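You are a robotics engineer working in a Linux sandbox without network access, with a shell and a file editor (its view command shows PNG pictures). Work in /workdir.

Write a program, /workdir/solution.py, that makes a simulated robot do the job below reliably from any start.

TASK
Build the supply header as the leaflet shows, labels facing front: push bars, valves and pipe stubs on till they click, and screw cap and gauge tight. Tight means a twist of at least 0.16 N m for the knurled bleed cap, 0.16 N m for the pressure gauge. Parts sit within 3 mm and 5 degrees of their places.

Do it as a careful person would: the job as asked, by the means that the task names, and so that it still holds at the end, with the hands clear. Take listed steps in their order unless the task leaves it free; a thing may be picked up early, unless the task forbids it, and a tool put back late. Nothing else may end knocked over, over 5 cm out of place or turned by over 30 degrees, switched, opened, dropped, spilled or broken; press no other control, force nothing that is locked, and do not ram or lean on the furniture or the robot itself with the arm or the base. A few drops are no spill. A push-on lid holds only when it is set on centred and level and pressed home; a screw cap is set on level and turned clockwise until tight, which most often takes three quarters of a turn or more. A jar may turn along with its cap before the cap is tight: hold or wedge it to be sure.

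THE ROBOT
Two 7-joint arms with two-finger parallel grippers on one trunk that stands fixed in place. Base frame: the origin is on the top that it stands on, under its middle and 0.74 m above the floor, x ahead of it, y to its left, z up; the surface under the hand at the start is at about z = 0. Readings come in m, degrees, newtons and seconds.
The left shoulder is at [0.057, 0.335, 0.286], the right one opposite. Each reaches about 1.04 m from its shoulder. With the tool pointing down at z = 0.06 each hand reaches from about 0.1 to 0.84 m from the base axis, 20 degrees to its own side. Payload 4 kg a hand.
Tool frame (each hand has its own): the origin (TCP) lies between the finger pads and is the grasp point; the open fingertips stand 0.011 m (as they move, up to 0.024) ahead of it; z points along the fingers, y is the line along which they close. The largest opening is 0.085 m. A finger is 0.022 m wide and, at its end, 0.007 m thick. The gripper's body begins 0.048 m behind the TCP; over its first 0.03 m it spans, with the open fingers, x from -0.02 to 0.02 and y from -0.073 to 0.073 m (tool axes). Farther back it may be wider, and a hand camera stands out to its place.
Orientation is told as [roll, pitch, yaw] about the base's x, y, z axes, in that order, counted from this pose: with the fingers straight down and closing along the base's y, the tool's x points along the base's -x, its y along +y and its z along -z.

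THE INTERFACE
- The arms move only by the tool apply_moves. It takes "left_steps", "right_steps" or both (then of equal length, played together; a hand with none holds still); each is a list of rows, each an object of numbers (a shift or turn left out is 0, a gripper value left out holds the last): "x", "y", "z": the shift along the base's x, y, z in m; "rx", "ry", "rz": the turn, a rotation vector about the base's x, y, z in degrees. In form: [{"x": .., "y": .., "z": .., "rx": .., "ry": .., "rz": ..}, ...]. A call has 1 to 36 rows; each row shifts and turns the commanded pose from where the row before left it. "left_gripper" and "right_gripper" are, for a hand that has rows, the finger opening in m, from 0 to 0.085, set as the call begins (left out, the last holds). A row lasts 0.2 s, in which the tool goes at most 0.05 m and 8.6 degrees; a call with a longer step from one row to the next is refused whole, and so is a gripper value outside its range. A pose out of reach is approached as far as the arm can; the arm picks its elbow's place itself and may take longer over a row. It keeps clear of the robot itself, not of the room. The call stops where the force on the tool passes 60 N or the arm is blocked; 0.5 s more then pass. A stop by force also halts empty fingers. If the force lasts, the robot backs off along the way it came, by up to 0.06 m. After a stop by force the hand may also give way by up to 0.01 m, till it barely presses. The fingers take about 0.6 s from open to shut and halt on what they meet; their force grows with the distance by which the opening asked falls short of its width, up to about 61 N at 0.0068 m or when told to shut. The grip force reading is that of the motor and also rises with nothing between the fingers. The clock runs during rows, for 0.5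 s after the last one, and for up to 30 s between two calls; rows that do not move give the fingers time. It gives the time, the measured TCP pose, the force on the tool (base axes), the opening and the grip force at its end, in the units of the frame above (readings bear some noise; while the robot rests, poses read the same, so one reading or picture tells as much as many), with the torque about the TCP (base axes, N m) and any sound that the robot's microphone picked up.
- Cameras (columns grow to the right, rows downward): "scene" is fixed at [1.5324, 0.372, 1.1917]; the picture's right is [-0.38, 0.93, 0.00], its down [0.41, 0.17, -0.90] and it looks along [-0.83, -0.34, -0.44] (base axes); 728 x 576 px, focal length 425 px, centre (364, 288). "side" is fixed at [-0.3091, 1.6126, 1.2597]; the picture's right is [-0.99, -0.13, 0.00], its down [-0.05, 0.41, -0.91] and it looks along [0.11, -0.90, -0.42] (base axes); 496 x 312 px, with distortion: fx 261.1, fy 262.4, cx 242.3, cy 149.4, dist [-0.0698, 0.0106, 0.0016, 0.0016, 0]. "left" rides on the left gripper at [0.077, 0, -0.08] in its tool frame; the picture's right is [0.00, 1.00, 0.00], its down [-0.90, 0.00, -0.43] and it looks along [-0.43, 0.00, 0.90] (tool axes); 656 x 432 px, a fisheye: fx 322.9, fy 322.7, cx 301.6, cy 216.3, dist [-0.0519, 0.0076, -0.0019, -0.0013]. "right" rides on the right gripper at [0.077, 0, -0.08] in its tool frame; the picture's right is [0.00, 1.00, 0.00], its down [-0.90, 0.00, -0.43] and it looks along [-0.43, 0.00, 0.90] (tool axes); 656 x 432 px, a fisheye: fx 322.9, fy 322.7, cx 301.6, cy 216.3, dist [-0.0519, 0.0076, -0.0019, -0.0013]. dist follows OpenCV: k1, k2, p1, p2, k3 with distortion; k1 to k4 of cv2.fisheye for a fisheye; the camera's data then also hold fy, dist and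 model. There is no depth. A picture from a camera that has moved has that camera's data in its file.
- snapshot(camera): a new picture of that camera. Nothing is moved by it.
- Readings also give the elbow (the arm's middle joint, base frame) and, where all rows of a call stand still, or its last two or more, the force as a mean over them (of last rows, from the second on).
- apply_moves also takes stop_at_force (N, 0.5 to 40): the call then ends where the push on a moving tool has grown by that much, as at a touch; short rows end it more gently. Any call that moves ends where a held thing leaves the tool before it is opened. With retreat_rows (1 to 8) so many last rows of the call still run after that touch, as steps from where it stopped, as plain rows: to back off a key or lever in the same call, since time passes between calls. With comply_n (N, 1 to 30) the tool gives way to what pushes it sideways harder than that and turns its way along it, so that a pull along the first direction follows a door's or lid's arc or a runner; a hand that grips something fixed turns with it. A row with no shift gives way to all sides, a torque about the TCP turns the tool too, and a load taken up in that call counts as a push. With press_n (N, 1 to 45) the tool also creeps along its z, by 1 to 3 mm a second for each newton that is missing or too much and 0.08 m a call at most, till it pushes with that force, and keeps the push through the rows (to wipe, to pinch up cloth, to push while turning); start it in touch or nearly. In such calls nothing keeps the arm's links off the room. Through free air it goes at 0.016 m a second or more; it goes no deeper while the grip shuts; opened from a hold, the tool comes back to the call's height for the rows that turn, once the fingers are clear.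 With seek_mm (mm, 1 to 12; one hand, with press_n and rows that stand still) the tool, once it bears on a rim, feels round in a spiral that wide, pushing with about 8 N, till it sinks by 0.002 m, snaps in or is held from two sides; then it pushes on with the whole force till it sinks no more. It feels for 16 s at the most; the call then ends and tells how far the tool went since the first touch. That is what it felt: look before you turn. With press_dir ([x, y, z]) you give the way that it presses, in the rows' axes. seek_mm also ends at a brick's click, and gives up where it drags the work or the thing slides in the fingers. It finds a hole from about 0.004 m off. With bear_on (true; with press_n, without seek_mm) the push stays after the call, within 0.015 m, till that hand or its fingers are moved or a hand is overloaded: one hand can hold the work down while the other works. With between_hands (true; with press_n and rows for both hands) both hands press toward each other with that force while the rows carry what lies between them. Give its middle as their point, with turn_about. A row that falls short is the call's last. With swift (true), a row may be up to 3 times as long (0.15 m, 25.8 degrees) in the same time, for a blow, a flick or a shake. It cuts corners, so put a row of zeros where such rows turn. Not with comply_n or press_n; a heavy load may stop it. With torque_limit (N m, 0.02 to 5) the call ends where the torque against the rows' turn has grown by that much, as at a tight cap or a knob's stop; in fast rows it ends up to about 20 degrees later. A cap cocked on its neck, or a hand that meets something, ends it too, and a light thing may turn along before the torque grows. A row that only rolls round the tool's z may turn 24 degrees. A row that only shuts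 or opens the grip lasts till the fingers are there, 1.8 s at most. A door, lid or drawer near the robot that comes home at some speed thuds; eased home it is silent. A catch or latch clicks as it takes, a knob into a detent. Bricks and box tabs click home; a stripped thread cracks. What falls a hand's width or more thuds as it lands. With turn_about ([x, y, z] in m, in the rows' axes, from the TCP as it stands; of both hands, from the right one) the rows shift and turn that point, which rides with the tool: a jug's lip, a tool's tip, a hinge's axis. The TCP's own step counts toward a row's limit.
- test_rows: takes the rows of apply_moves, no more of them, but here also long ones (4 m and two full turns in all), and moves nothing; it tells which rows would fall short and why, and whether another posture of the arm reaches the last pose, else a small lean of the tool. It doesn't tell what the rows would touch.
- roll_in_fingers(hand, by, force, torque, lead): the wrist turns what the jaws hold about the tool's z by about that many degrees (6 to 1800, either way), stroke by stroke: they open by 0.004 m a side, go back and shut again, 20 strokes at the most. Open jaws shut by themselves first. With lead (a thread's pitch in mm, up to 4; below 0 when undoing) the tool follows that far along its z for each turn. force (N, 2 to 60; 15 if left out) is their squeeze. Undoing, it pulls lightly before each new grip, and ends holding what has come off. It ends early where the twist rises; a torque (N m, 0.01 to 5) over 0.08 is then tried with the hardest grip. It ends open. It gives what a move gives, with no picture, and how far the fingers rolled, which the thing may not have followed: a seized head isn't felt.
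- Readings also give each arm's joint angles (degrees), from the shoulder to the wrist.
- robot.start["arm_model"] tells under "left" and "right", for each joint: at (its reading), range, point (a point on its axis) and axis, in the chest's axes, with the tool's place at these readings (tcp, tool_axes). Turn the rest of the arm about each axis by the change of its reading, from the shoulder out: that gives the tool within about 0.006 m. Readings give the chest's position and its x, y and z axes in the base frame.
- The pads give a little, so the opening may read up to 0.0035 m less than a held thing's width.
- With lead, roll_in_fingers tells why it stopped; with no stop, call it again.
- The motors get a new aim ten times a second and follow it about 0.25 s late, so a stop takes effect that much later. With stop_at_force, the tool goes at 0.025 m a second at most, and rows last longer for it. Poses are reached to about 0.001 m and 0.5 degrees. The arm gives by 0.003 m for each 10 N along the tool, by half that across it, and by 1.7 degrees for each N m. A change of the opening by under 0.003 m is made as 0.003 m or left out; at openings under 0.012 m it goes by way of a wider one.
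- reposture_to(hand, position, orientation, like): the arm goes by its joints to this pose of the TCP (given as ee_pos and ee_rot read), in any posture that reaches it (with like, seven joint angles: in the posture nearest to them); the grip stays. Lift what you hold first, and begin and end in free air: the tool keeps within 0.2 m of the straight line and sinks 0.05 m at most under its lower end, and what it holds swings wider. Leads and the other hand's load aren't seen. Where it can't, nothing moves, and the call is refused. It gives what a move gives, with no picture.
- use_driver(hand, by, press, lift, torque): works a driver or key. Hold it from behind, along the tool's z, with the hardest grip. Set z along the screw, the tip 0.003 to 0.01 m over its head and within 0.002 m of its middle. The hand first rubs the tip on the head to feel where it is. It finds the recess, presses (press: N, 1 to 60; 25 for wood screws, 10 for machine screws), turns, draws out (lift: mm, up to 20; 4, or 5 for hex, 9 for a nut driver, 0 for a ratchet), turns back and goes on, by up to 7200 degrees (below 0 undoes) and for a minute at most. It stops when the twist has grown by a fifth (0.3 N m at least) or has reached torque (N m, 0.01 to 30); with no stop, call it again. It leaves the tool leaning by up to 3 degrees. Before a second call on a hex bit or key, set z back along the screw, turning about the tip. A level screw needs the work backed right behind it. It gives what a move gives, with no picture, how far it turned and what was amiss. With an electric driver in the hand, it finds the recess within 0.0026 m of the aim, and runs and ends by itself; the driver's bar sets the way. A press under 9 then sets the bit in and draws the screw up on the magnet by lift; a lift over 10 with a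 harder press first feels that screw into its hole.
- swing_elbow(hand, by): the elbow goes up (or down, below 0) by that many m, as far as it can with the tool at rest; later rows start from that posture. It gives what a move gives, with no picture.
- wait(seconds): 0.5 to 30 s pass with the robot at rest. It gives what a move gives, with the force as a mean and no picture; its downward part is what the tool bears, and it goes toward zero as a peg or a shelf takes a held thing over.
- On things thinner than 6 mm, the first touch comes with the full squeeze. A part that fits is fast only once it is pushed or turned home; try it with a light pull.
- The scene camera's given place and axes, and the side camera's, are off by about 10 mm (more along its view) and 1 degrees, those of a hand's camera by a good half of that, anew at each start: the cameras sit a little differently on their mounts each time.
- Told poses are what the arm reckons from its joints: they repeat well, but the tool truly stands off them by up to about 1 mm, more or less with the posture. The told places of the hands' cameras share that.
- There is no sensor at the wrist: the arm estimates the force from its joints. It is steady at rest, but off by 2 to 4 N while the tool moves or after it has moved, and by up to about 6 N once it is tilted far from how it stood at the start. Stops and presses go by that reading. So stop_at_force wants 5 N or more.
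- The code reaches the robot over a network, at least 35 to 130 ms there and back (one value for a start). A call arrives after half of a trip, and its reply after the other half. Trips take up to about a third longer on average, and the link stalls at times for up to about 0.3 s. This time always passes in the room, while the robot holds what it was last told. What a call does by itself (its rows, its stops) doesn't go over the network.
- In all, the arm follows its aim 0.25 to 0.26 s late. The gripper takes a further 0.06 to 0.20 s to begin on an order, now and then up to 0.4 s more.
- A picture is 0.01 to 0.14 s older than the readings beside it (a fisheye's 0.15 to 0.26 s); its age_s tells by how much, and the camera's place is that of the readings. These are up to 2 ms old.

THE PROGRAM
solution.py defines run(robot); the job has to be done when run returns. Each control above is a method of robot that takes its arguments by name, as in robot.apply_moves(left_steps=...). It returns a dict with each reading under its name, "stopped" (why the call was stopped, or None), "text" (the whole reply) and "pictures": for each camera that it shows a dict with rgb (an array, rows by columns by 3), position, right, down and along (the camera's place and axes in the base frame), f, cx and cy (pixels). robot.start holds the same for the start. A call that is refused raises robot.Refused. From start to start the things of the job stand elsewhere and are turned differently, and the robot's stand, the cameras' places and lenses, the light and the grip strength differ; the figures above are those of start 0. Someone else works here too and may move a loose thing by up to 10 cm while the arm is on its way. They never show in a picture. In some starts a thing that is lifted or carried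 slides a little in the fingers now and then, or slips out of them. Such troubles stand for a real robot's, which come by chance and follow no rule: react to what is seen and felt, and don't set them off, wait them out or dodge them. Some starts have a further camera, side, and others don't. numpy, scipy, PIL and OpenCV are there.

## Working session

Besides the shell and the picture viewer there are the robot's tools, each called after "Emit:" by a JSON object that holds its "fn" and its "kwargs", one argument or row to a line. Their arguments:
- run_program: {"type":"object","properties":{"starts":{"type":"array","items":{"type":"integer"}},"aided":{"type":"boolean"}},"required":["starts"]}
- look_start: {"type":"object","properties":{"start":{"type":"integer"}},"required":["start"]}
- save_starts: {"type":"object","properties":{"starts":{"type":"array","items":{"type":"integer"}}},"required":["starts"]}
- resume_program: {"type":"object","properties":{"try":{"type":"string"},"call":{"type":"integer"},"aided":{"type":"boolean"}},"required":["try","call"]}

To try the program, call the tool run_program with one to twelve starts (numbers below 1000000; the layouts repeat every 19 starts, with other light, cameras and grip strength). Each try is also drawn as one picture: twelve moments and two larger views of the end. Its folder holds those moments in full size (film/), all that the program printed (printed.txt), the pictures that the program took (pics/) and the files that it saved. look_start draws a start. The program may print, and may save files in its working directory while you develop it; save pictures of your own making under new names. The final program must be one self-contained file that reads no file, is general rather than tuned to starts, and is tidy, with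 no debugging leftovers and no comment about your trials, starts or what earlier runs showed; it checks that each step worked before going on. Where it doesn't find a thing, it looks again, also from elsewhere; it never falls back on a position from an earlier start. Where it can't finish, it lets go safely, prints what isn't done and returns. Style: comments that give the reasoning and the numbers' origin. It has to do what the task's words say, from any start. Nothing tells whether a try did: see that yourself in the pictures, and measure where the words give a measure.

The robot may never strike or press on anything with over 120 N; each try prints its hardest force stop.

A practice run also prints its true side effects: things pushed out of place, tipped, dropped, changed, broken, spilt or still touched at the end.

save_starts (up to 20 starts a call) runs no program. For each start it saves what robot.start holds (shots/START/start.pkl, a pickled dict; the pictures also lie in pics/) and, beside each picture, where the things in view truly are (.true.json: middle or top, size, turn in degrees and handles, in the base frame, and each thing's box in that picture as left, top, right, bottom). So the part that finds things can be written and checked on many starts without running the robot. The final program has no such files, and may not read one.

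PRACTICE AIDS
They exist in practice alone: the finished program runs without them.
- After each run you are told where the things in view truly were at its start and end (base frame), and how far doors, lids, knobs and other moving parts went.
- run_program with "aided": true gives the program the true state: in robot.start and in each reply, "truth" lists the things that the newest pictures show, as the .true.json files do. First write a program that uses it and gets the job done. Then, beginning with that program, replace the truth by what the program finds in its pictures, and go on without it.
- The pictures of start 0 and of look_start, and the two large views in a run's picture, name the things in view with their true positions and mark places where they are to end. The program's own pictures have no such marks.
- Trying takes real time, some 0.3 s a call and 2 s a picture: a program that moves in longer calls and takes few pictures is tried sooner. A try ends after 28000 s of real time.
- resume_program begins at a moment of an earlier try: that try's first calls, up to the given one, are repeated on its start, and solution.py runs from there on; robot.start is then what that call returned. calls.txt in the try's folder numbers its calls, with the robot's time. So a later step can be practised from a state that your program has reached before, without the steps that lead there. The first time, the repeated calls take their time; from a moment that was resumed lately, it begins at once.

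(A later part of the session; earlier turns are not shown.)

```bash
cd /workdir; grep -v -E "^ *[0-9.]+     [a-z]" runs/014_start118/log.txt | cut -c1-220; ls runs/014_start118 runs/014_start118/film
```

```text
  66.3 survey 17 []
  66.3 red bar left cost 2.6 from [0.421, 0.465, 0.025] lean 0/0 yaw -103/-90 w 26 tip 3 seat
 104.9   take 0.71 0.8 true(-1.0 0.9 -0.0|yaw -0.4 tilt 0/0)
 118.7   hand loose 0.68 (0.2 0.8 0.2|0.2 0.3 0.1) true(0.2 0.4 -0.4|yaw 0.1 tilt 0/0)
 118.7   header 0.93 (-0.1 -0.1 -0.8|-0.0 -0.0 0.0)
 122.6   above true(-0.3 0.4 -0.6|yaw -0.0 tilt 0/0)
 124.6   touch (0.1 0.3 2.2|-0.2 0.0 0.0) [ 0.  -2.  -2.8]
 126.9   press 32 True (0.1 -0.1 0.9|-0.3 0.0 0.0) [-3.06 -1.07 25.19]
 131.8   header 0.94 (-0.1 -0.1 -0.1|-0.0 -0.0 -0.0)
 131.8   inspect 0.73 0.82 (0.1 0.0 0.3|-0.0 0.0 -0.0) true(-0.4 0.5 0.8|yaw 0.0 tilt 0/0)
 131.8 blue bar right cost 1.6 from [0.43, 0.164, 0.025] lean 0/0 yaw -100/-90 w 26 tip 3 seat
 147.6   take 0.03 0.29 true(0.1 -65.9 -0.1|yaw -0.1 tilt 0/0)
 147.6 TROUBLE the blue bar is no longer where it was
 223.5 survey 16 []
 223.5 blue bar right cost 2.1 from [0.428, 0.098, 0.025] lean 15/15 yaw -101/-90 w 26 tip 6 seat
 267.2   take 0.72 0.8 true(-1.2 0.5 -0.1|yaw -0.3 tilt 0/0)
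 281.2   hand loose 0.70 (-0.2 0.6 0.2|-0.4 -0.2 -0.1) true(-0.9 0.4 -0.7|yaw 0.2 tilt 0/0)
 281.2   header 0.71 (1.1 -0.3 1.2|-0.0 0.0 0.1)
 282.6   above true(-0.6 0.8 0.4|yaw -0.2 tilt 0/0)
 284.4   touch (-0.4 0.2 0.7|-0.0 0.0 0.1) [ 0.7 -1.2 -1.5]
 286.6   press 32 False (-0.5 0.5 0.4|0.5 -0.1 -0.0) [ -2.34 -11.56  22.64]
 288.9   press 39 True (-0.6 -0.5 -0.8|0.8 -0.1 -0.0) [ -4.46 -18.96  34.12]
 293.7   header 0.75 (-0.3 0.1 0.1|-0.0 -0.0 -0.1)
 293.7   inspect 0.71 0.83 (-0.1 0.0 0.2|0.0 -0.0 0.0) true(-1.2 0.7 -0.5|yaw -0.0 tilt 0/0)
 293.7 gauge right cost 1.0 from [0.319, -0.007, 0.017] lean 0/0 yaw -135/-105 w 42 tip 13 seat
 298.7   take 0.84 0.81 true(-0.1 1.1 0.7|yaw 0.0 tilt 0/0)
 314.2   hand loose 0.70 (-0.8 0.7 -0.3|-0.3 0.0 -1.5) true(-0.9 0.3 0.4|yaw 0.0 tilt 1/0)
 314.2   slid 0.33 0.72 (-0.3 0.5 0.2|0.1 0.2 -3.8)
 314.2   header 0.66 (-0.1 0.3 -0.3|0.0 0.0 -0.0)
 319.2   above true(-1.3 1.8 0.4|yaw 0.0 tilt 1/0)
 320.8   touch (0.0 -0.9 5.2|0.1 0.1 -0.1) [ 1.1 -0.2  1.5]
 388.1   roll (-0.3 -0.5 3.2|-0.8 0.6 170.1) ['fingers rolled: 910.0', 'strokes: 6']
 414.9   roll (-0.5 -0.1 3.1|-0.1 -0.4 -126.3) ['fingers rolled: 143.0', 'strokes: 3', 'stopped: the twist at the wrist rose to the torque asked for']
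 418.9   header 0.8 (-0.4 0.4 -0.2|-0.0 0.0 0.0)
 418.9   inspect 0.83 0.84 (-0.1 -0.0 -0.1|-0.0 -0.0 -0.0) true(-0.8 -0.0 -0.1|yaw 0.0 tilt 0/0)
 418.9 bleed cap right cost 2.1 from [0.289, 0.12, 0.009] lean 0/0 yaw -105/-120 w 28 tip 2 seat
 425.3   take 0.79 0.94 true(-1.3 -0.1 0.2|yaw 0.0 tilt 0/0)
 437.4   hand loose 0.78 (0.0 0.9 -0.8|-0.2 -0.7 0.4) true(-0.0 -0.1 -0.1|yaw 0.0 tilt 1/0)
 437.4   header 0.68 (0.2 -0.7 0.4|0.0 0.0 -0.0)
 439.8   above true(-0.2 0.7 -0.1|yaw 0.0 tilt 1/0)
 441.2   touch (-0.5 0.2 9.0|0.3 -0.3 -0.4) [-1.1 -0.9  0.5]
 458.6   seek (-1.3 -0.2 4.7|0.7 -1.0 -3.6) [ 0.94 -1.07  8.42]
 530.2   roll (-1.3 -0.9 0.2|0.2 0.4 179.5) ['fingers rolled: 901.0', 'strokes: 7']
 565.6   roll (-0.9 -0.1 -0.7|-0.5 0.4 -18.5) ['fingers rolled: 193.0', 'strokes: 4', 'stopped: the twist at the wrist rose to the torque asked for']
 569.4   header 0.72 (-0.1 0.3 -0.6|0.0 -0.0 0.0)
 569.4   inspect 0.57 0.96 (0.0 -0.0 -1.0|-0.0 0.0 -0.0) true(-0.9 0.4 0.8|yaw 0.0 tilt 0/0)
 569.4 red valve left cost 2.1 from [0.294, 0.601, 0.027] lean 0/0 yaw -22/-30 w 27 tip 33 seat
 583.3   take 0.84 0.91 true(-0.7 -0.0 0.0|yaw 0.6 tilt 0/0)
 597.1   hand loose 0.76 (-0.4 0.8 -0.3|0.5 0.2 0.2) true(0.1 0.9 0.5|yaw -0.0 tilt 1/0)
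 597.1   header 0.78 (-0.3 -0.0 0.1|-0.0 0.0 0.0)
 599.3   above true(-1.5 0.1 0.2|yaw 2.9 tilt 0/0)
 600.8   touch (0.2 0.2 12.9|-0.4 0.1 0.0) [-1.  -1.3 -1.9]
 603.0   press 32 False (2.7 -0.8 2.2|-0.6 -0.1 0.2) [-3.03 -0.55 21.57]
 605.3   press 39 True (1.8 -0.6 -7.1|-0.6 -0.2 0.3) [-3.69 -1.07 32.5 ]
 610.1   header 0.81 (0.0 0.1 -0.2|-0.0 0.0 0.0)
 610.1   inspect 0.79 0.92 (0.3 0.2 3.2|-0.0 -0.0 -2.3) true(-0.4 0.3 1.3|yaw -1.1 tilt 2/0)
 610.1 red valve left cost 2.7 from [0.296, 0.529, 0.027] lean 0/0 yaw -12/0 w 27 tip 21 seat
 615.8   take 0.93 0.91 true(-1.8 0.2 -0.0|yaw -0.9 tilt 0/0)
 629.8   hand loose 0.61 (0.2 0.1 0.1|0.5 -0.1 0.7) true(-0.7 0.5 0.5|yaw -0.1 tilt 0/0)
 629.8   header 0.75 (0.1 0.1 0.2|-0.1 0.0 0.0)
 634.0   above true(-0.5 0.2 -0.0|yaw 0.7 tilt 0/0)
 635.5   touch (0.2 0.2 9.8|-0.1 0.1 0.3) [-0.9  0.1 -4.9]
 637.8   press 32 True (0.4 0.1 -0.9|-0.1 -0.2 0.1) [-4.61 -1.72 20.77]
 642.2   header 0.78 (0.0 -0.2 -0.2|-0.0 0.0 0.0)
 642.2   inspect 0.84 0.92 (0.0 0.1 -0.1|0.0 0.0 0.3) true(-0.4 0.4 0.3|yaw -0.1 tilt 0/0)
 642.2 red valve left cost 3.3 from [0.347, 0.476, 0.027] lean 0/0 yaw -44/-30 w 27 tip 33 seat
 646.5   take 0.83 0.91 true(-1.0 0.7 0.0|yaw 0.1 tilt 0/0)
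 658.5   hand loose 0.79 (0.1 0.3 -0.2|0.9 0.0 0.1) true(-1.0 0.4 1.1|yaw 0.1 tilt 1/0)
 658.5   header 0.78 (0.3 0.1 0.3|-0.0 -0.0 -0.0)
 662.5   above true(-1.0 0.6 0.0|yaw 1.1 tilt 1/0)
 664.2   touch (0.3 0.1 4.3|-0.1 0.0 0.2) [ 1.  -1.2 -5. ]
 666.4   press 32 True (0.1 -0.1 -1.3|-0.2 -0.0 0.4) [-3.83 -1.79 23.71]
 670.8   header 0.84 (-0.1 -0.1 0.3|0.0 0.0 0.0)
 670.8   inspect 0.86 0.91 (0.0 0.0 -0.1|0.0 0.0 0.2) true(-0.6 0.4 -0.1|yaw 0.9 tilt 0/0)
 670.8 red stub left cost 0.8 from [0.152, 0.081, 0.04] lean 0/0 yaw 104/165 w 17 tip 37 seat
 681.1   take 0.78 0.84 true(-0.0 -0.8 0.6|yaw 0.0 tilt 0/0)
 693.7   hand loose 0.65 (2.9 0.5 -1.5|-0.4 3.0 1.8) true(-0.5 0.5 -0.4|yaw 0.0 tilt 0/0)
 693.7   slid 0.4 0.67 (5.0 0.6 -1.4|-0.3 3.2 -0.0)
 693.7   header 0.84 (-0.9 0.1 -0.4|0.1 -0.0 -0.0)
 698.3   above true(-3.1 1.1 -0.8|yaw 0.0 tilt 3/0)
 699.5   touch (-0.0 -0.3 21.5|-0.2 -0.1 0.1) [-1.1 -0.6  1. ]
 716.7   seek (1.2 -2.4 20.8|0.6 -0.2 1.0) [-0.47 -0.73  8.56]
 717.7 TROUBLE the red stub does not go in
 800.4 survey 10 []
 800.4 red stub right cost 1.0 from [0.135, 0.18, 0.04] lean 10/10 yaw -89/-105 w 17 tip 38 seat
 829.4   take 0.52 0.74 true(-0.7 0.5 0.6|yaw 0.0 tilt 0/0)
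 844.0   hand loose 0.58 (1.1 0.6 0.1|0.3 1.7 -0.8) true(-0.3 1.1 -0.4|yaw 0.0 tilt 0/0)
 844.0   slid 0.48 0.59 (-3.0 -0.5 0.1|0.4 -2.3 2.7)
 844.0   header 0.77 (1.1 -0.2 0.4|0.0 -0.0 -0.0)
 848.7   above true(-0.0 2.2 0.7|yaw 0.0 tilt 2/0)
 850.0   touch (0.2 -0.0 18.4|0.2 0.0 -0.1) [ 1.6 -1.   2.5]
 860.6   seek (-4.5 -2.3 0.4|-0.5 -1.5 0.1) [ 1.16 -1.58  7.79]
 863.7   press 32 True (-2.0 0.5 -1.1|0.7 -0.3 0.0) [ 0.9  -7.35 23.87]
 868.0   header 0.77 (-0.3 0.1 -0.5|0.0 -0.0 -0.0)
 868.0   inspect 0.21 0.91 (-0.2 0.1 0.2|-0.0 -0.0 0.0) true(-1.9 1.3 0.2|yaw 0.0 tilt 1/0)
 868.0 red stub left cost 1.2 from [0.153, 0.082, 0.04] lean 0/0 yaw 117/120 w 17 tip 37 seat
 887.9   take 0.84 0.84 true(0.1 -0.4 0.6|yaw 0.0 tilt 0/0)
 901.2   hand loose 0.68 (2.8 -0.0 -1.4|0.4 2.1 2.9) true(0.3 0.4 -0.0|yaw 0.0 tilt 0/0)
 901.2   slid 0.47 0.7 (4.1 -0.1 -1.3|0.1 2.4 -0.2)
 901.2   header 0.75 (-0.8 0.1 -0.2|-0.0 -0.0 0.0)
 903.4   above true(-1.4 2.4 -1.1|yaw 0.0 tilt 2/0)
 904.5   touch (-0.1 -0.2 21.1|-0.2 -0.0 -0.1) [-1.3 -0.5  0.9]
 913.1   seek (1.0 -3.7 2.9|-0.0 -0.6 -0.1) [-1.04 -1.24  7.29]
 916.2   press 32 True (2.6 -4.0 1.7|-0.2 0.1 -0.1) [-3.85 -1.12 28.33]
 920.6   header 0.8 (-0.1 0.1 -0.1|-0.0 -0.0 -0.0)
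 920.6   inspect 0.8 0.93 (0.1 -0.0 -3.4|0.0 0.0 0.0) true(0.9 -0.9 0.5|yaw 0.0 tilt 1/0)
 920.6 red stub left cost 1.1 from [0.144, 0.131, 0.04] lean 10/10 yaw 104/-120 w 17 tip 38 seat
 925.6   take 0.74 0.83 true(-0.5 -0.2 0.6|yaw 0.0 tilt 0/0)
 943.3   hand loose 0.71 (2.8 0.7 -2.2|0.1 1.5 1.9) true(-0.2 0.4 0.4|yaw 0.0 tilt 0/0)
 943.3   header 0.73 (0.5 -0.5 0.8|0.0 -0.0 -0.1)
 947.4   above true(0.2 0.5 0.2|yaw 0.0 tilt 1/0)
 949.3   touch (0.2 0.2 1.2|-0.0 0.2 -0.1) [-2.5 -0.8  2.1]
 951.5   press 32 True (0.3 0.2 -0.5|-0.2 0.5 -0.1) [-7.47 -2.58 27.53]
 955.9   header 0.75 (0.4 -0.1 -0.2|0.0 0.0 0.1)
 955.9   inspect 0.58 0.92 (0.1 -0.0 -0.7|0.0 0.0 -0.0) true(-0.0 0.7 0.0|yaw 0.0 tilt 0/0)
 955.9 blue valve left cost 4.5 from [0.24, 0.489, 0.027] lean 15/15 yaw 25/30 w 27 tip 38 seat
 964.7   take 0.92 0.91 true(-1.1 0.2 -0.0|yaw 0.2 tilt 0/0)
 977.9   hand loose 0.82 (-0.2 -0.2 -0.2|-0.1 -0.2 -0.1) true(-0.6 -0.4 0.4|yaw 0.1 tilt 0/0)
 977.9   header 0.85 (-0.0 0.2 -0.0|0.0 0.0 0.1)
 981.9   above true(-1.2 0.3 -0.2|yaw -0.3 tilt 0/0)
 983.6   touch (-0.5 -0.1 4.7|0.3 -0.2 -0.2) [-1.  -0.6 -6.3]
 985.9   press 32 True (0.3 0.4 -2.0|-0.1 0.2 -0.6) [-4.48 -0.88 22.43]
 990.4   header 0.82 (-0.1 -0.3 -0.3|0.0 0.0 -0.0)
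 990.4   inspect 0.85 0.94 (-0.1 0.2 0.2|-0.0 -0.0 -0.9) true(-0.6 0.8 0.3|yaw -1.1 tilt 0/0)
 990.4 blue valve left cost 3.8 from [0.183, 0.535, 0.027] lean 15/15 yaw -6/0 w 27 tip 22 seat
 995.6   take 0.84 0.91 true(-0.9 -0.2 -0.0|yaw -0.7 tilt 0/0)
1008.8   hand loose 0.66 (0.4 0.5 -0.4|-0.4 0.5 -0.3) true(-0.6 0.6 0.2|yaw -0.1 tilt 0/0)
1008.8   header 0.83 (0.2 0.2 0.2|-0.0 0.0 0.0)
1012.8   above true(-0.8 -0.1 0.3|yaw 0.7 tilt 1/0)
1014.3   touch (-0.5 0.1 11.0|0.1 -0.4 0.3) [-0.2 -1.5 -5.1]
1016.5   press 32 True (-0.1 0.4 -0.3|-0.2 -0.0 0.1) [-2.85 -1.66 19.96]
1021.5   header 0.86 (-0.1 0.0 -0.1|-0.0 0.0 -0.1)
1021.5   inspect 0.81 0.91 (-0.0 0.2 -0.1|0.0 0.0 1.7) true(-0.6 0.5 0.3|yaw 1.0 tilt 0/0)
1021.5 blue valve left cost 3.4 from [0.177, 0.616, 0.027] lean 15/15 yaw -5/0 w 27 tip 22 seat
1028.2   take 0.87 0.9 true(-1.0 -0.3 -0.0|yaw -0.2 tilt 0/0)
1044.9   hand loose 0.67 (0.3 0.5 -0.3|-0.4 0.5 -0.6) true(-1.1 0.8 0.5|yaw -0.7 tilt 0/0)
1044.9   header 0.89 (0.1 0.1 0.5|-0.0 -0.0 0.1)
1049.0   above true(-1.6 -0.2 0.1|yaw 0.2 tilt 0/0)
1050.4   touch (-0.2 -0.1 10.7|0.2 -0.1 -0.3) [ 0.7 -0.6 -6. ]
1052.7   press 32 True (-0.0 0.3 -0.0|0.0 0.1 -0.4) [-2.23 -2.6  19.27]
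1057.5   header 0.88 (0.1 -0.1 -0.2|-0.0 -0.0 -0.0)
1057.5   inspect 0.74 0.93 (-0.0 0.1 -0.1|0.0 0.0 0.2) true(-1.7 0.6 0.1|yaw -0.1 tilt 0/0)
1057.5 blue stub right cost 0.6 from [0.086, 0.171, 0.04] lean 10/10 yaw -83/-105 w 17 tip 38 seat
1072.8   take 0.64 0.71 true(-1.5 0.8 0.6|yaw 0.0 tilt 0/0)
1087.0   hand loose 0.53 (6.3 0.6 -0.8|0.1 8.9 -0.9) true(-0.4 0.5 -0.3|yaw 0.0 tilt 0/0)
1087.0   header 0.79 (0.1 0.0 0.1|0.1 -0.0 -0.0)
1091.2   above true(-0.4 0.8 0.3|yaw 0.0 tilt 0/0)
1093.1   touch (0.1 -0.1 1.0|-0.0 -0.0 0.1) [ 0.8 -0.2  2.9]
1095.3   press 32 True (-0.1 1.9 -0.4|0.6 0.0 0.1) [-1.34 -7.56 24.89]
1099.7   header 0.81 (0.1 -0.1 -0.2|0.0 -0.0 -0.0)
1099.7   inspect 0.72 0.94 (-0.0 0.1 -3.0|-0.0 -0.0 -0.0) true(-1.2 1.5 -0.1|yaw 0.0 tilt 1/0)
1099.7 blue stub right cost 0.8 from [0.095, 0.122, 0.04] lean 10/10 yaw -75/-105 w 17 tip 38 seat
1105.4   take 0.57 0.67 true(-1.0 -0.4 0.6|yaw 0.0 tilt 0/0)
1118.4   hand loose 0.57 (-0.2 0.4 0.0|0.5 0.1 1.0) true(-0.0 0.5 -0.2|yaw 0.0 tilt 0/0)
1118.4   header 0.78 (-0.1 -0.1 0.4|0.0 -0.0 -0.0)
1122.7   above true(-0.6 0.2 -0.3|yaw 0.0 tilt 0/0)
1124.3   touch (-0.5 0.2 0.9|0.1 -0.1 0.3) [ 0.8 -1.4  4.6]
1126.5   press 32 True (-0.1 2.1 -0.6|0.8 -0.3 0.3) [-0.59 -8.86 25.5 ]
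1131.3   header 0.8 (0.0 0.2 0.5|0.0 -0.0 -0.0)
1131.3   inspect 0.73 0.91 (-0.1 0.1 -2.5|-0.0 -0.0 -0.0) true(-1.1 1.3 -1.0|yaw 0.0 tilt 1/0)
1131.3 blue stub left cost 1.3 from [0.103, 0.073, 0.04] lean 10/10 yaw 162/-120 w 17 tip 38 seat
1151.7   take 0.76 0.94 true(0.1 -0.0 0.6|yaw 0.0 tilt 0/0)
1168.2   hand loose 0.74 (1.7 1.0 -1.7|0.6 1.0 2.1) true(-0.4 0.3 0.2|yaw 0.0 tilt 0/0)
1168.2   slid 0.44 0.75 (2.9 0.8 -1.6|0.1 1.4 0.8)
1168.2   header 0.79 (-0.1 -0.0 -0.9|-0.0 0.0 -0.1)
1170.8   above true(-2.0 -1.6 -0.6|yaw 0.0 tilt 1/0)
1171.9   touch (0.5 0.1 20.2|0.1 -0.0 -0.1) [-0.1 -1.5  0.4]
1178.0   seek (2.5 2.1 2.2|0.1 0.7 0.3) [-1.21 -0.92  6.47]
1181.0   press 32 True (1.9 2.7 0.6|-0.1 0.1 -0.4) [-6.36 -2.04 28.35]
1185.8   header 0.82 (-0.2 -0.0 -0.2|-0.0 0.0 -0.1)
1185.8   inspect 0.62 0.87 (0.1 -0.0 -2.1|0.0 0.0 -0.0) true(0.1 1.4 0.1|yaw 0.0 tilt 1/0)
1191.9 real 4517
runs/014_start118:
calls.txt
film
film.png
found.pkl
log.txt
pics
printed.txt
rec.pkl
solution.py
trace.txt

runs/014_start118/film:
00_0s.png
01_27s.png
02_97s.png
03_125s.png
04_156s.png
05_217s.png
06_298s.png
07_530s.png
08_662s.png
09_823s.png
10_1128s.png
11_1192s.png
```

```bash
cd /workdir; python3 - <<'E'
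import json,glob
for s in range(19):
    T={}
    for f in glob.glob(f'shots/{s}/pics/*.true.json'):
        d=json.load(open(f))
        for t in d['things']: T[(t['name'],tuple(t['centre']))]=t
    print(s,len(T),[(n[0],[round(c,3) for c in t['centre']],t['yaw'],t['tilt']) for n,t in T.items() if t.get('tilt',0)>5], [(t['centre'][:2],t['yaw']) for n,t in T.items() if 'bar' in n[0] and t['tilt']<5])
E
cat runs/014_start116/log.txt | grep -v -E "^ *[0-9.]+     [a-z]" | cut -c1-200 | head -30
```

```text
0 16 [('blue valve', [0.13, 0.562, 0.012], -79.0, 91)] [([0.414, 0.428], -94.0), ([0.425, 0.166], -81.0)]
1 16 [] [([0.394, 0.566], -91.0), ([0.427, 0.226], -95.0)]
2 16 [('hot header bar', [0.419, 0.54, 0.013], 89.0, 90)] [([0.412, 0.26], -97.0)]
3 16 [('blue valve', [0.213, 0.532, 0.012], -167.0, 91)] [([0.437, 0.448], -100.0), ([0.442, 0.152], -82.0)]
4 16 [] [([0.42, 0.465], -103.0), ([0.429, 0.164], -101.0)]
5 16 [] [([0.395, 0.535], -78.0), ([0.413, 0.216], -89.0)]
6 16 [('hot header bar', [0.416, 0.269, 0.013], -76.0, 90)] [([0.449, -0.065], -91.0)]
7 16 [('blue valve', [0.127, 0.467, 0.012], 19.0, 91), ('blue valve', [0.13, 0.589, 0.012], -168.0, 91)] [([0.408, 0.437], -84.0), ([0.44, 0.134], -101.0)]
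8 16 [('red valve', [0.359, 0.423, 0.012], -71.0, 91)] [([0.435, 0.235], -79.0), ([0.444, -0.048], -85.0)]
9 16 [('blue valve', [0.128, 0.502, 0.012], 32.0, 91)] [([0.404, 0.52], -66.0), ([0.417, 0.2], -90.0)]
10 16 [('cold header bar', [0.425, -0.046, 0.013], 100.0, 90)] [([0.459, 0.236], -90.0)]
11 16 [('hot header bar', [0.4, 0.266, 0.013], -95.0, 90)] [([0.414, -0.062], -97.0)]
12 16 [('red valve', [0.313, 0.472, 0.012], -151.0, 91), ('blue valve', [0.112, 0.464, 0.012], 6.0, 91)] [([0.417, 0.409], -108.0), ([0.428, 0.111], -87.0)]
13 16 [('blue valve', [0.21, 0.563, 0.012], -35.0, 91)] [([0.417, 0.493], -84.0), ([0.458, 0.173], -87.0)]
14 16 [('red valve', [0.288, 0.572, 0.012], -144.0, 91)] [([0.417, 0.537], -86.0), ([0.425, 0.272], -84.0)]
15 16 [('red valve', [0.309, 0.219, 0.012], -121.0, 91)] [([0.416, 0.161], -74.0), ([0.427, -0.131], -97.0)]
16 16 [('red valve', [0.342, 0.517, 0.012], -85.0, 91)] [([0.396, 0.346], -70.0), ([0.405, 0.066], -86.0)]
17 16 [('red valve', [0.375, 0.509, 0.012], -9.0, 91), ('blue valve', [0.152, 0.626, 0.012], 53.0, 91)] [([0.44, 0.442], -90.0), ([0.4, 0.19], -88.0)]
18 16 [] [([0.403, 0.598], -74.0), ([0.424, 0.347], -111.0)]
  61.0 survey 17 [('red bar', [0.42, 0.539, 0.013])]
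  61.0 red bar left cost 19.5 from [0.42, 0.539, 0.013] lean 15/15 yaw 90/-180 w 26 tip 13 to [0.31, 0.71, 0.01]
  95.0   take 0.72 0.81 true(-0.2 0.7 0.1|yaw 0.0 tilt 90/90)
 108.4   hand loose 0.61 (-1.2 0.0 0.2|-0.1 0.0 0.0) true(-1.0 -0.2 0.6|yaw 0.0 tilt 90/90)
 113.9 TROUBLE no red bar can be got to its seat
 189.5 survey 17 [('red bar', [0.31, 0.739, 0.013])]
 189.5 TROUBLE no red bar can be got to its seat
 280.3 survey 17 [('red bar', [0.31, 0.739, 0.013])]
 280.3 TROUBLE no red bar can be got to its seat
 390.8 survey 17 [('red bar', [0.31, 0.738, 0.013])]
 390.8 TROUBLE no red bar can be got to its seat
 426.2 real 1552
```

View /workdir/runs/014_start116/film.png

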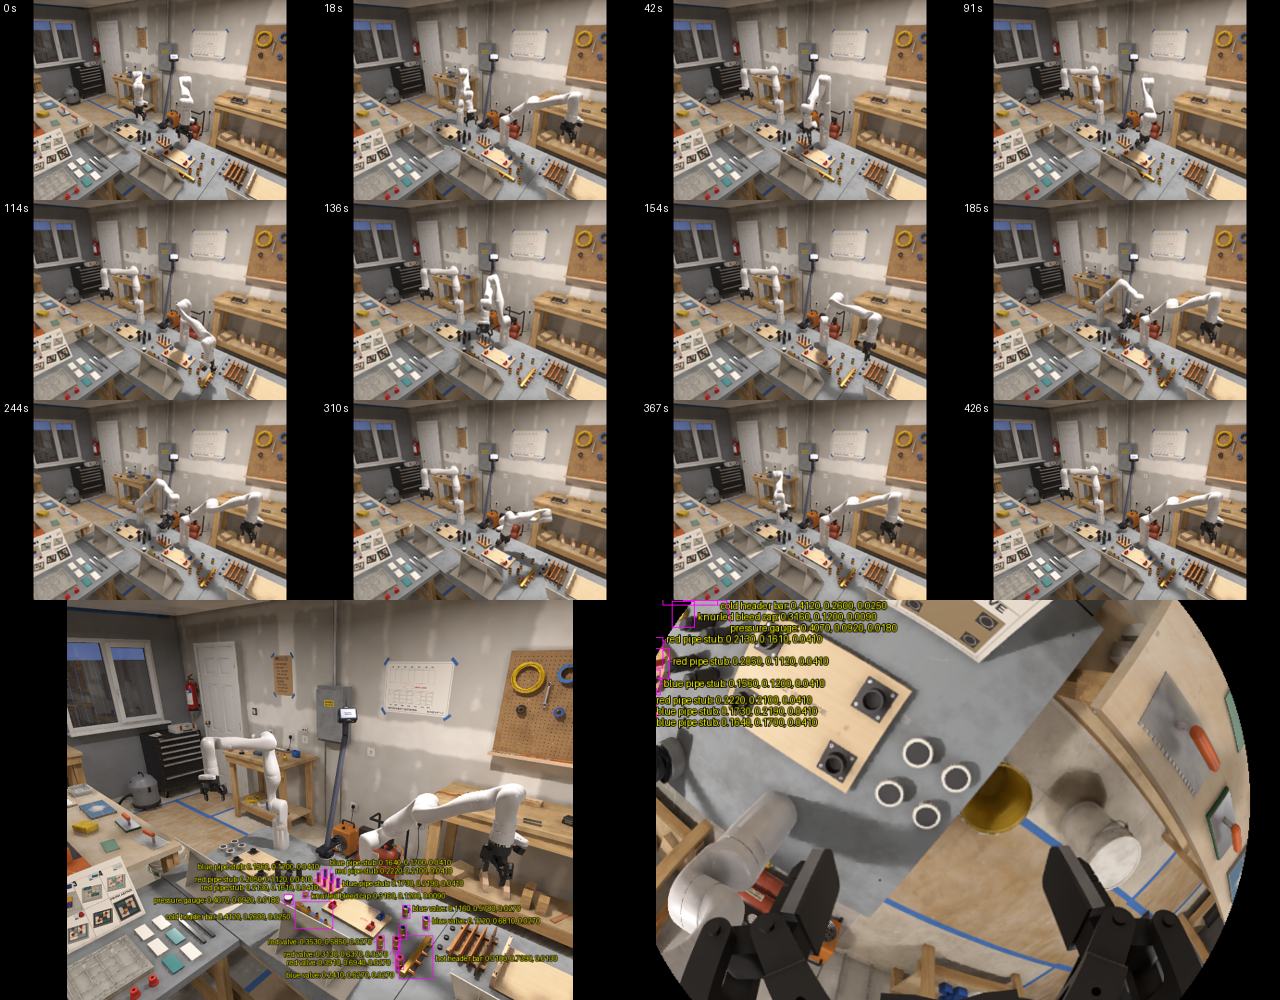

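```bash
cd /workdir; grep -h -E "snap[^s]|heard|roll_in|seek" runs/014_start118/trace.txt | cut -c1-520 | sed -n '1,12p'; echo; grep -h -E "stop_at_force" runs/014_start118/trace.txt | cut -c1-420 | sed -n '1,8p'; echo; sed -n '95,150p' runs/014_start118/trace.txt | cut -c1-130
```

```text
74 126.9 apply_moves lx8[0.0, 0.0, 0.0, 0.0, 0.0, 0.0] press_n=32 press_dir=[0, 0, -1] -> p[307.1, 299.3, 51.9] r[0.1, 0.1, -90.0] F[-3.06, -1.07, 25.19] T[0.18, 0.37, -0.2] w0.026 left joints allow a turn about the tool's z of: [350.0, -160.0] | heard: snap
164 288.9 apply_moves rx8[0.0, 0.0, 0.0, 0.0, 0.0, 0.0] press_n=39 press_dir=[0, 0, -1] -> p[223.6, 295.5, 53.7] r[0.0, 15.9, -89.8] F[-4.46, -18.96, 34.12] T[-0.19, 0.27, 0.29] w0.026 right joints allow a turn about the tool's z of: [230.0, -200.0] | heard: snap
193 388.1 roll_in_fingers hand=right by=1800 force=20 torque=0.35 lead=1.7 -> p[223.5, 217.5, 96.9] r[-0.4, 0.0, 65.1] F[0.22, 0.27, -0.36] T[-0.04, 0.18, 0.1] w0.0612 fingers rolled: 910.0 | strokes: 6
194 414.9 roll_in_fingers hand=right by=1800 force=20 torque=0.35 lead=1.7 -> p[223.3, 217.9, 96.8] r[0.4, 0.1, 128.7] F[-0.33, 0.7, 0.75] T[-0.03, 0.12, 0.07] w0.0612 fingers rolled: 143.0 | strokes: 3 | stopped: the twist at the wrist rose to the torque asked for
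217 458.6 apply_moves rx4[0.0, 0.0, 0.0, 0.0, 0.0, 0.0] press_n=10 press_dir=[0, 0, -1] seek_mm=3 -> p[307.1, 217.1, 86.2] r[0.5, 1.1, -123.6] F[0.94, -1.07, 8.42] T[0.18, 0.39, 0.04] w0.0276 right joints allow a turn about the tool's z of: [200.0, -220.0] | the right tool went since the first touch: [-0.0004, -0.0002, -0.0005]
220 530.2 roll_in_fingers hand=right by=1800 force=20 torque=0.35 lead=1.7 -> p[307.1, 216.4, 81.7] r[0.0, 0.3, 59.5] F[1.81, 1.41, 0.41] T[-0.27, 0.4, 0.2] w0.0416 fingers rolled: 901.0 | strokes: 7
221 565.6 roll_in_fingers hand=right by=1800 force=20 torque=0.35 lead=1.7 -> p[307.5, 217.2, 80.8] r[0.0, -0.6, -138.5] F[-0.67, 0.17, -0.74] T[-0.01, 0.01, 0.13] w0.0413 fingers rolled: 193.0 | strokes: 4 | stopped: the twist at the wrist rose to the torque asked for
248 605.3 apply_moves lx8[0.0, 0.0, 0.0, 0.0, 0.0, 0.0] press_n=39 press_dir=[0, 0, -1] -> p[309.0, 270.2, 105.3] r[-0.6, -0.3, -27.2] F[-3.69, -1.07, 32.5] T[0.37, 0.07, 0.23] w0.0256 left joints allow a turn about the tool's z of: [360.0, -110.0] | heard: snap
274 637.8 apply_moves lx8[0.0, 0.0, 0.0, 0.0, 0.0, 0.0] press_n=32 press_dir=[0, 0, -1] -> p[308.7, 327.7, 98.8] r[0.0, 0.3, 0.8] F[-4.61, -1.72, 20.77] T[0.11, -0.13, -0.15] w0.026 left joints allow a turn about the tool's z of: [360.0, -100.0] | heard: snap
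299 666.4 apply_moves lx8[0.0, 0.0, 0.0, 0.0, 0.0, 0.0] press_n=32 press_dir=[0, 0, -1] -> p[307.9, 384.4, 111.0] r[-0.1, 0.1, -28.4] F[-3.83, -1.79, 23.71] T[0.27, 0.34, 0.14] w0.026 left joints allow a turn about the tool's z of: [360.0, -140.0] | heard: snap
324 716.7 apply_moves lx4[0.0, 0.0, 0.0, 0.0, 0.0, 0.0] press_n=10 press_dir=[0, 0, -1] seek_mm=3 -> p[306.6, 269.3, 170.2] r[-0.8, -3.7, 166.1] F[-0.47, -0.73, 8.56] T[0.41, -0.08, -0.05] w0.0164 left joints allow a turn about the tool's z of: [180.0, -270.0] | the left tool went since the first touch: [0.0011, -0.0018, -0.0004]
408 860.6 apply_moves rx4[0.0, 0.0, 0.0, 0.0, 0.0, 0.0] press_n=10 press_dir=[0, 0, -1] seek_mm=3 -> p[303.0, 268.0, 151.6] r[2.7, 12.1, -104.3] F[1.16, -1.58, 7.79] T[0.15, 0.16, 0.09] w0.0164 right joints allow a turn about the tool's z of: [210.0, -200.0] | the right tool went since the first touch: [-0.0048, -0.0022, -0.0181] | stopped in row 4 (right hand): it sank and bears again, or is held from two sides; the commanded pose is now the measured one

60 110.2 apply_moves lx8[0.1, -0.4, -39.9, -0.1, 0.0, 0.0] stop_at_force=10 -> p[421.6, 463.1, 27.1] r[-0.1, 0.1, -102.6] F[-0.6, -0.5, 0.9] T[0.12, -0.1, -0.01] w0.0384 left joints allow a turn about the tool's z of: [300.0, -190.0]
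73 124.6 apply_moves lx6[0.3, -0.0, -25.3, 0.1, 0.1, -0.0] stop_at_force=7 -> p[307.1, 299.7, 53.2] r[0.1, 0.2, -90.0] F[0.0, -2.0, -2.8] T[0.18, 0.09, -0.03] w0.026 left joints allow a turn about the tool's z of: [350.0, -160.0] | stopped in row 6 (left hand): the force on the tool changed by as much as was asked; the commanded pose now lies on the row's line, as far along as the tool got
154 271.6 apply_moves rx8[-0.2, 0.0, -39.8, -0.0, -0.1, 0.3] stop_at_force=10 -> p[427.3, 94.1, 29.6] r[-0.1, 15.0, -101.0] F[0.4, -0.6, -0.4] T[0.15, 0.03, 0.1] w0.0388 right joints allow a turn about the tool's z of: [260.0, -190.0]
162 284.4 apply_moves rx6[-0.0, -0.0, -25.2, 0.2, -0.2, -0.1] stop_at_force=7 -> p[223.8, 296.2, 55.2] r[-0.1, 15.1, -89.7] F[0.7, -1.2, -1.5] T[0.05, 0.42, 0.26] w0.026 right joints allow a turn about the tool's z of: [230.0, -200.0]
177 305.0 apply_moves rx9[-0.4, 0.1, -40.3, -0.0, -0.0, 0.1] stop_at_force=10 -> p[319.0, -7.3, 36.3] r[0.0, 0.0, -135.8] F[-1.0, -0.3, 1.3] T[0.1, -0.01, 0.26] w0.0536 right joints allow a turn about the tool's z of: [230.0, -240.0]
191 320.8 apply_moves rx4[-0.2, 0.3, -15.3, 0.1, -0.4, 0.1] stop_at_force=7 -> p[223.8, 217.1, 98.9] r[0.1, -0.1, -105.1] F[1.1, -0.2, 1.5] T[-0.06, 0.16, 0.21] w0.0413 right joints allow a turn about the tool's z of: [210.0, -210.0] | stopped in row 4 (right hand): the force on the tool changed by as much as was asked; the commanded pose now lies on the row's line, as far along as the tool got
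207 431.8 apply_moves rx9[0.2, -0.0, -40.4, -0.0, 0.0, -0.3] stop_at_force=10 -> p[289.2, 120.5, 25.7] r[0.0, 0.0, -105.8] F[0.4, -1.1, 0.9] T[0.21, 0.11, 0.14] w0.0404 right joints allow a turn about the tool's z of: [230.0, -210.0]
216 441.2 apply_moves rx4[-0.2, 0.1, -15.2, 0.0, -0.1, -0.1] stop_at_force=7 -> p[307.9, 217.5, 90.5] r[0.1, 0.4, -120.4] F[-1.1, -0.9, 0.5] T[0.18, -0.14, 0.16] w0.0281 right joints allow a turn about the tool's z of: [200.0, -210.0] | stopped in row 4 (right hand): the force on the tool changed by as much as was asked; the commanded pose now lies on the row's line, as far along as the tool got

95 159.4 test_rows rx7[-62.9, -9.4, 20.5, 8.2, 5.2, -58.6] ->  every row is in reach
96 162.9 apply_moves rx12[-62.9, -9.4, 20.5, 8.2, 5.2, -58.6] right_gripper=0.085 -> p[306.4, 82.9, 247.9] r[-0.2, 20.1, -87.6] F[
97 164.0 wait seconds=0.5 ->  
98 164.0 snapshot camera=right ->  
99 164.0 test_rows rx6[76.7, -189.4, 10.4, -0.1, -0.2, -57.2] ->  every row is in reach
100 167.0 apply_moves rx10[76.7, -189.4, 10.4, -0.1, -0.2, -57.2] right_gripper=0.085 -> p[383.0, -106.6, 258.7] r[0.1, 20.4, -144
101 168.1 wait seconds=0.5 ->  
102 168.1 snapshot camera=right ->  
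103 168.1 test_rows rx5[-35.2, 168.3, -9.9, 0.1, 0.3, -24.2] ->  every row is in reach
104 170.6 apply_moves rx8[-35.2, 168.3, -9.9, 0.1, 0.3, -24.2] right_gripper=0.085 -> p[347.5, 62.7, 248.7] r[0.1, 19.7, -169.1] F
105 171.7 wait seconds=0.5 ->  
106 171.7 snapshot camera=right ->  
107 171.7 test_rows rx6[-155.8, 126.2, -20.3, 0.0, -0.3, -49.1] ->  every row is in reach
108 174.7 apply_moves rx10[-155.8, 126.2, -20.3, 0.0, -0.3, -49.1] right_gripper=0.085 -> p[191.4, 187.8, 228.3] r[-0.3, 20.1, 141
109 175.8 wait seconds=0.5 ->  
110 175.8 snapshot camera=right ->  
111 175.8 test_rows rx5[84.5, -172.6, 25.2, 11.9, 9.0, -31.7] ->  every row is in reach
112 178.4 apply_moves rx8[84.5, -172.6, 25.2, 11.9, 9.0, -31.7] right_gripper=0.085 -> p[276.0, 15.5, 253.8] r[0.1, 4.7, 110.1] F[
113 179.5 wait seconds=0.5 ->  
114 179.5 snapshot camera=right ->  
115 179.5 test_rows rx10[114.5, -501.3, 146.5, 1.4, 4.0, 104.8] ->  every row is in reach
116 184.2 apply_moves rx19[114.5, -501.3, 146.5, 1.4, 4.0, 104.8] -> p[391.4, -486.0, 400.6] r[0.1, 0.3, -145.1] F[0.3, 0.3, 0.6] 
117 184.2 test_rows lx7[84.2, -178.7, -152.8, 5.0, 18.7, 50.1] ->  every row is in reach
118 188.1 apply_moves lx12[84.2, -178.7, -152.8, 5.0, 18.7, 50.1] left_gripper=0.085 -> p[244.3, 727.2, 247.8] r[0.4, 20.0, 10.3] 
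119 189.2 wait seconds=0.5 ->  
120 189.2 snapshot camera=left ->  
121 189.2 test_rows lx8[109.8, -335.1, -20.2, -4.7, -7.9, -77.2] ->  every row is in reach
122 192.9 apply_moves lx14[109.8, -335.1, -20.2, -4.7, -7.9, -77.2] left_gripper=0.085 -> p[353.9, 392.0, 227.6] r[-0.4, 10.1, -67
123 194.1 wait seconds=0.5 ->  
124 194.1 snapshot camera=left ->  
125 194.1 test_rows lx9[23.1, -155.7, 21.0, 7.8, -4.2, -96.2] ->  every row is in reach
126 198.2 apply_moves lx16[23.1, -155.7, 21.0, 7.8, -4.2, -96.2] left_gripper=0.085 -> p[377.3, 236.6, 248.3] r[0.0, 19.9, -163.5]
127 199.3 wait seconds=0.5 ->  
128 199.3 snapshot camera=left ->  
129 199.3 test_rows lx8[9.9, 411.8, 10.1, 0.0, -0.1, 27.0] ->  every row is in reach
130 203.2 apply_moves lx14[9.9, 411.8, 10.1, 0.0, -0.1, 27.0] left_gripper=0.085 -> p[387.3, 649.4, 258.3] r[0.2, 20.3, -136.5] F[
131 204.3 wait seconds=0.5 ->  
132 204.3 snapshot camera=left ->  
133 204.3 test_rows lx7[10.4, -163.5, -9.8, 0.1, 0.3, -64.0] ->  every row is in reach
134 207.7 apply_moves lx12[10.4, -163.5, -9.8, 0.1, 0.3, -64.0] left_gripper=0.085 -> p[397.9, 485.4, 247.8] r[-0.2, 19.9, 159.6] 
135 208.8 wait seconds=0.5 ->  
136 208.8 snapshot camera=left ->  
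137 208.8 test_rows lx21[-112.2, -25.1, -19.3, 0.0, -0.0, 289.7] ->  every row is in reach
138 216.9 apply_moves lx36[-103.6, -22.5, -17.8, 0.0, -0.0, 266.9] left_gripper=0.085 -> p[294.8, 463.2, 230.3] r[0.3, 20.1, 66.4]
139 218.3 apply_moves lx4[-8.6, -2.6, -1.5, -0.0, 0.0, 22.9] left_gripper=0.085 -> p[286.1, 460.9, 229.4] r[0.2, 19.9, 89.3] F[0.0
140 219.5 wait seconds=0.5 ->  
141 219.5 snapshot camera=left ->  
142 219.5 test_rows lx6[-12.9, 253.0, 24.2, 14.6, 2.6, 23.3] ->  every row is in reach
143 222.4 apply_moves lx10[-12.9, 253.0, 24.2, 14.6, 2.6, 23.3] left_gripper=0.085 -> p[273.1, 713.1, 252.4] r[0.0, 5.2, 112.5] F[
144 223.5 wait seconds=0.5 ->  
145 223.5 snapshot camera=left ->  
146 223.5 test_rows lx12[-112.9, 193.4, 147.1, 2.2, -3.0, -152.5] ->  every row is in reach
147 259.0 apply_moves lx23[-112.9, 193.4, 147.1, 2.2, -3.0, -152.5] -> p[160.3, 906.6, 399.7] r[-0.2, -0.1, -40.2] F[0.4, -1.5, 0.
148 259.0 test_rows rx12[35.9, 580.5, -371.1, 12.1, -7.7, 44.5] ->  every row is in reach
149 266.1 apply_moves rx24[35.9, 580.5, -291.1, 12.1, -7.7, 44.5] right_gripper=0.038 -> p[427.3, 94.2, 109.2] r[0.3, 14.7, -100.4
150 267.2 wait seconds=0.5 ->  
```

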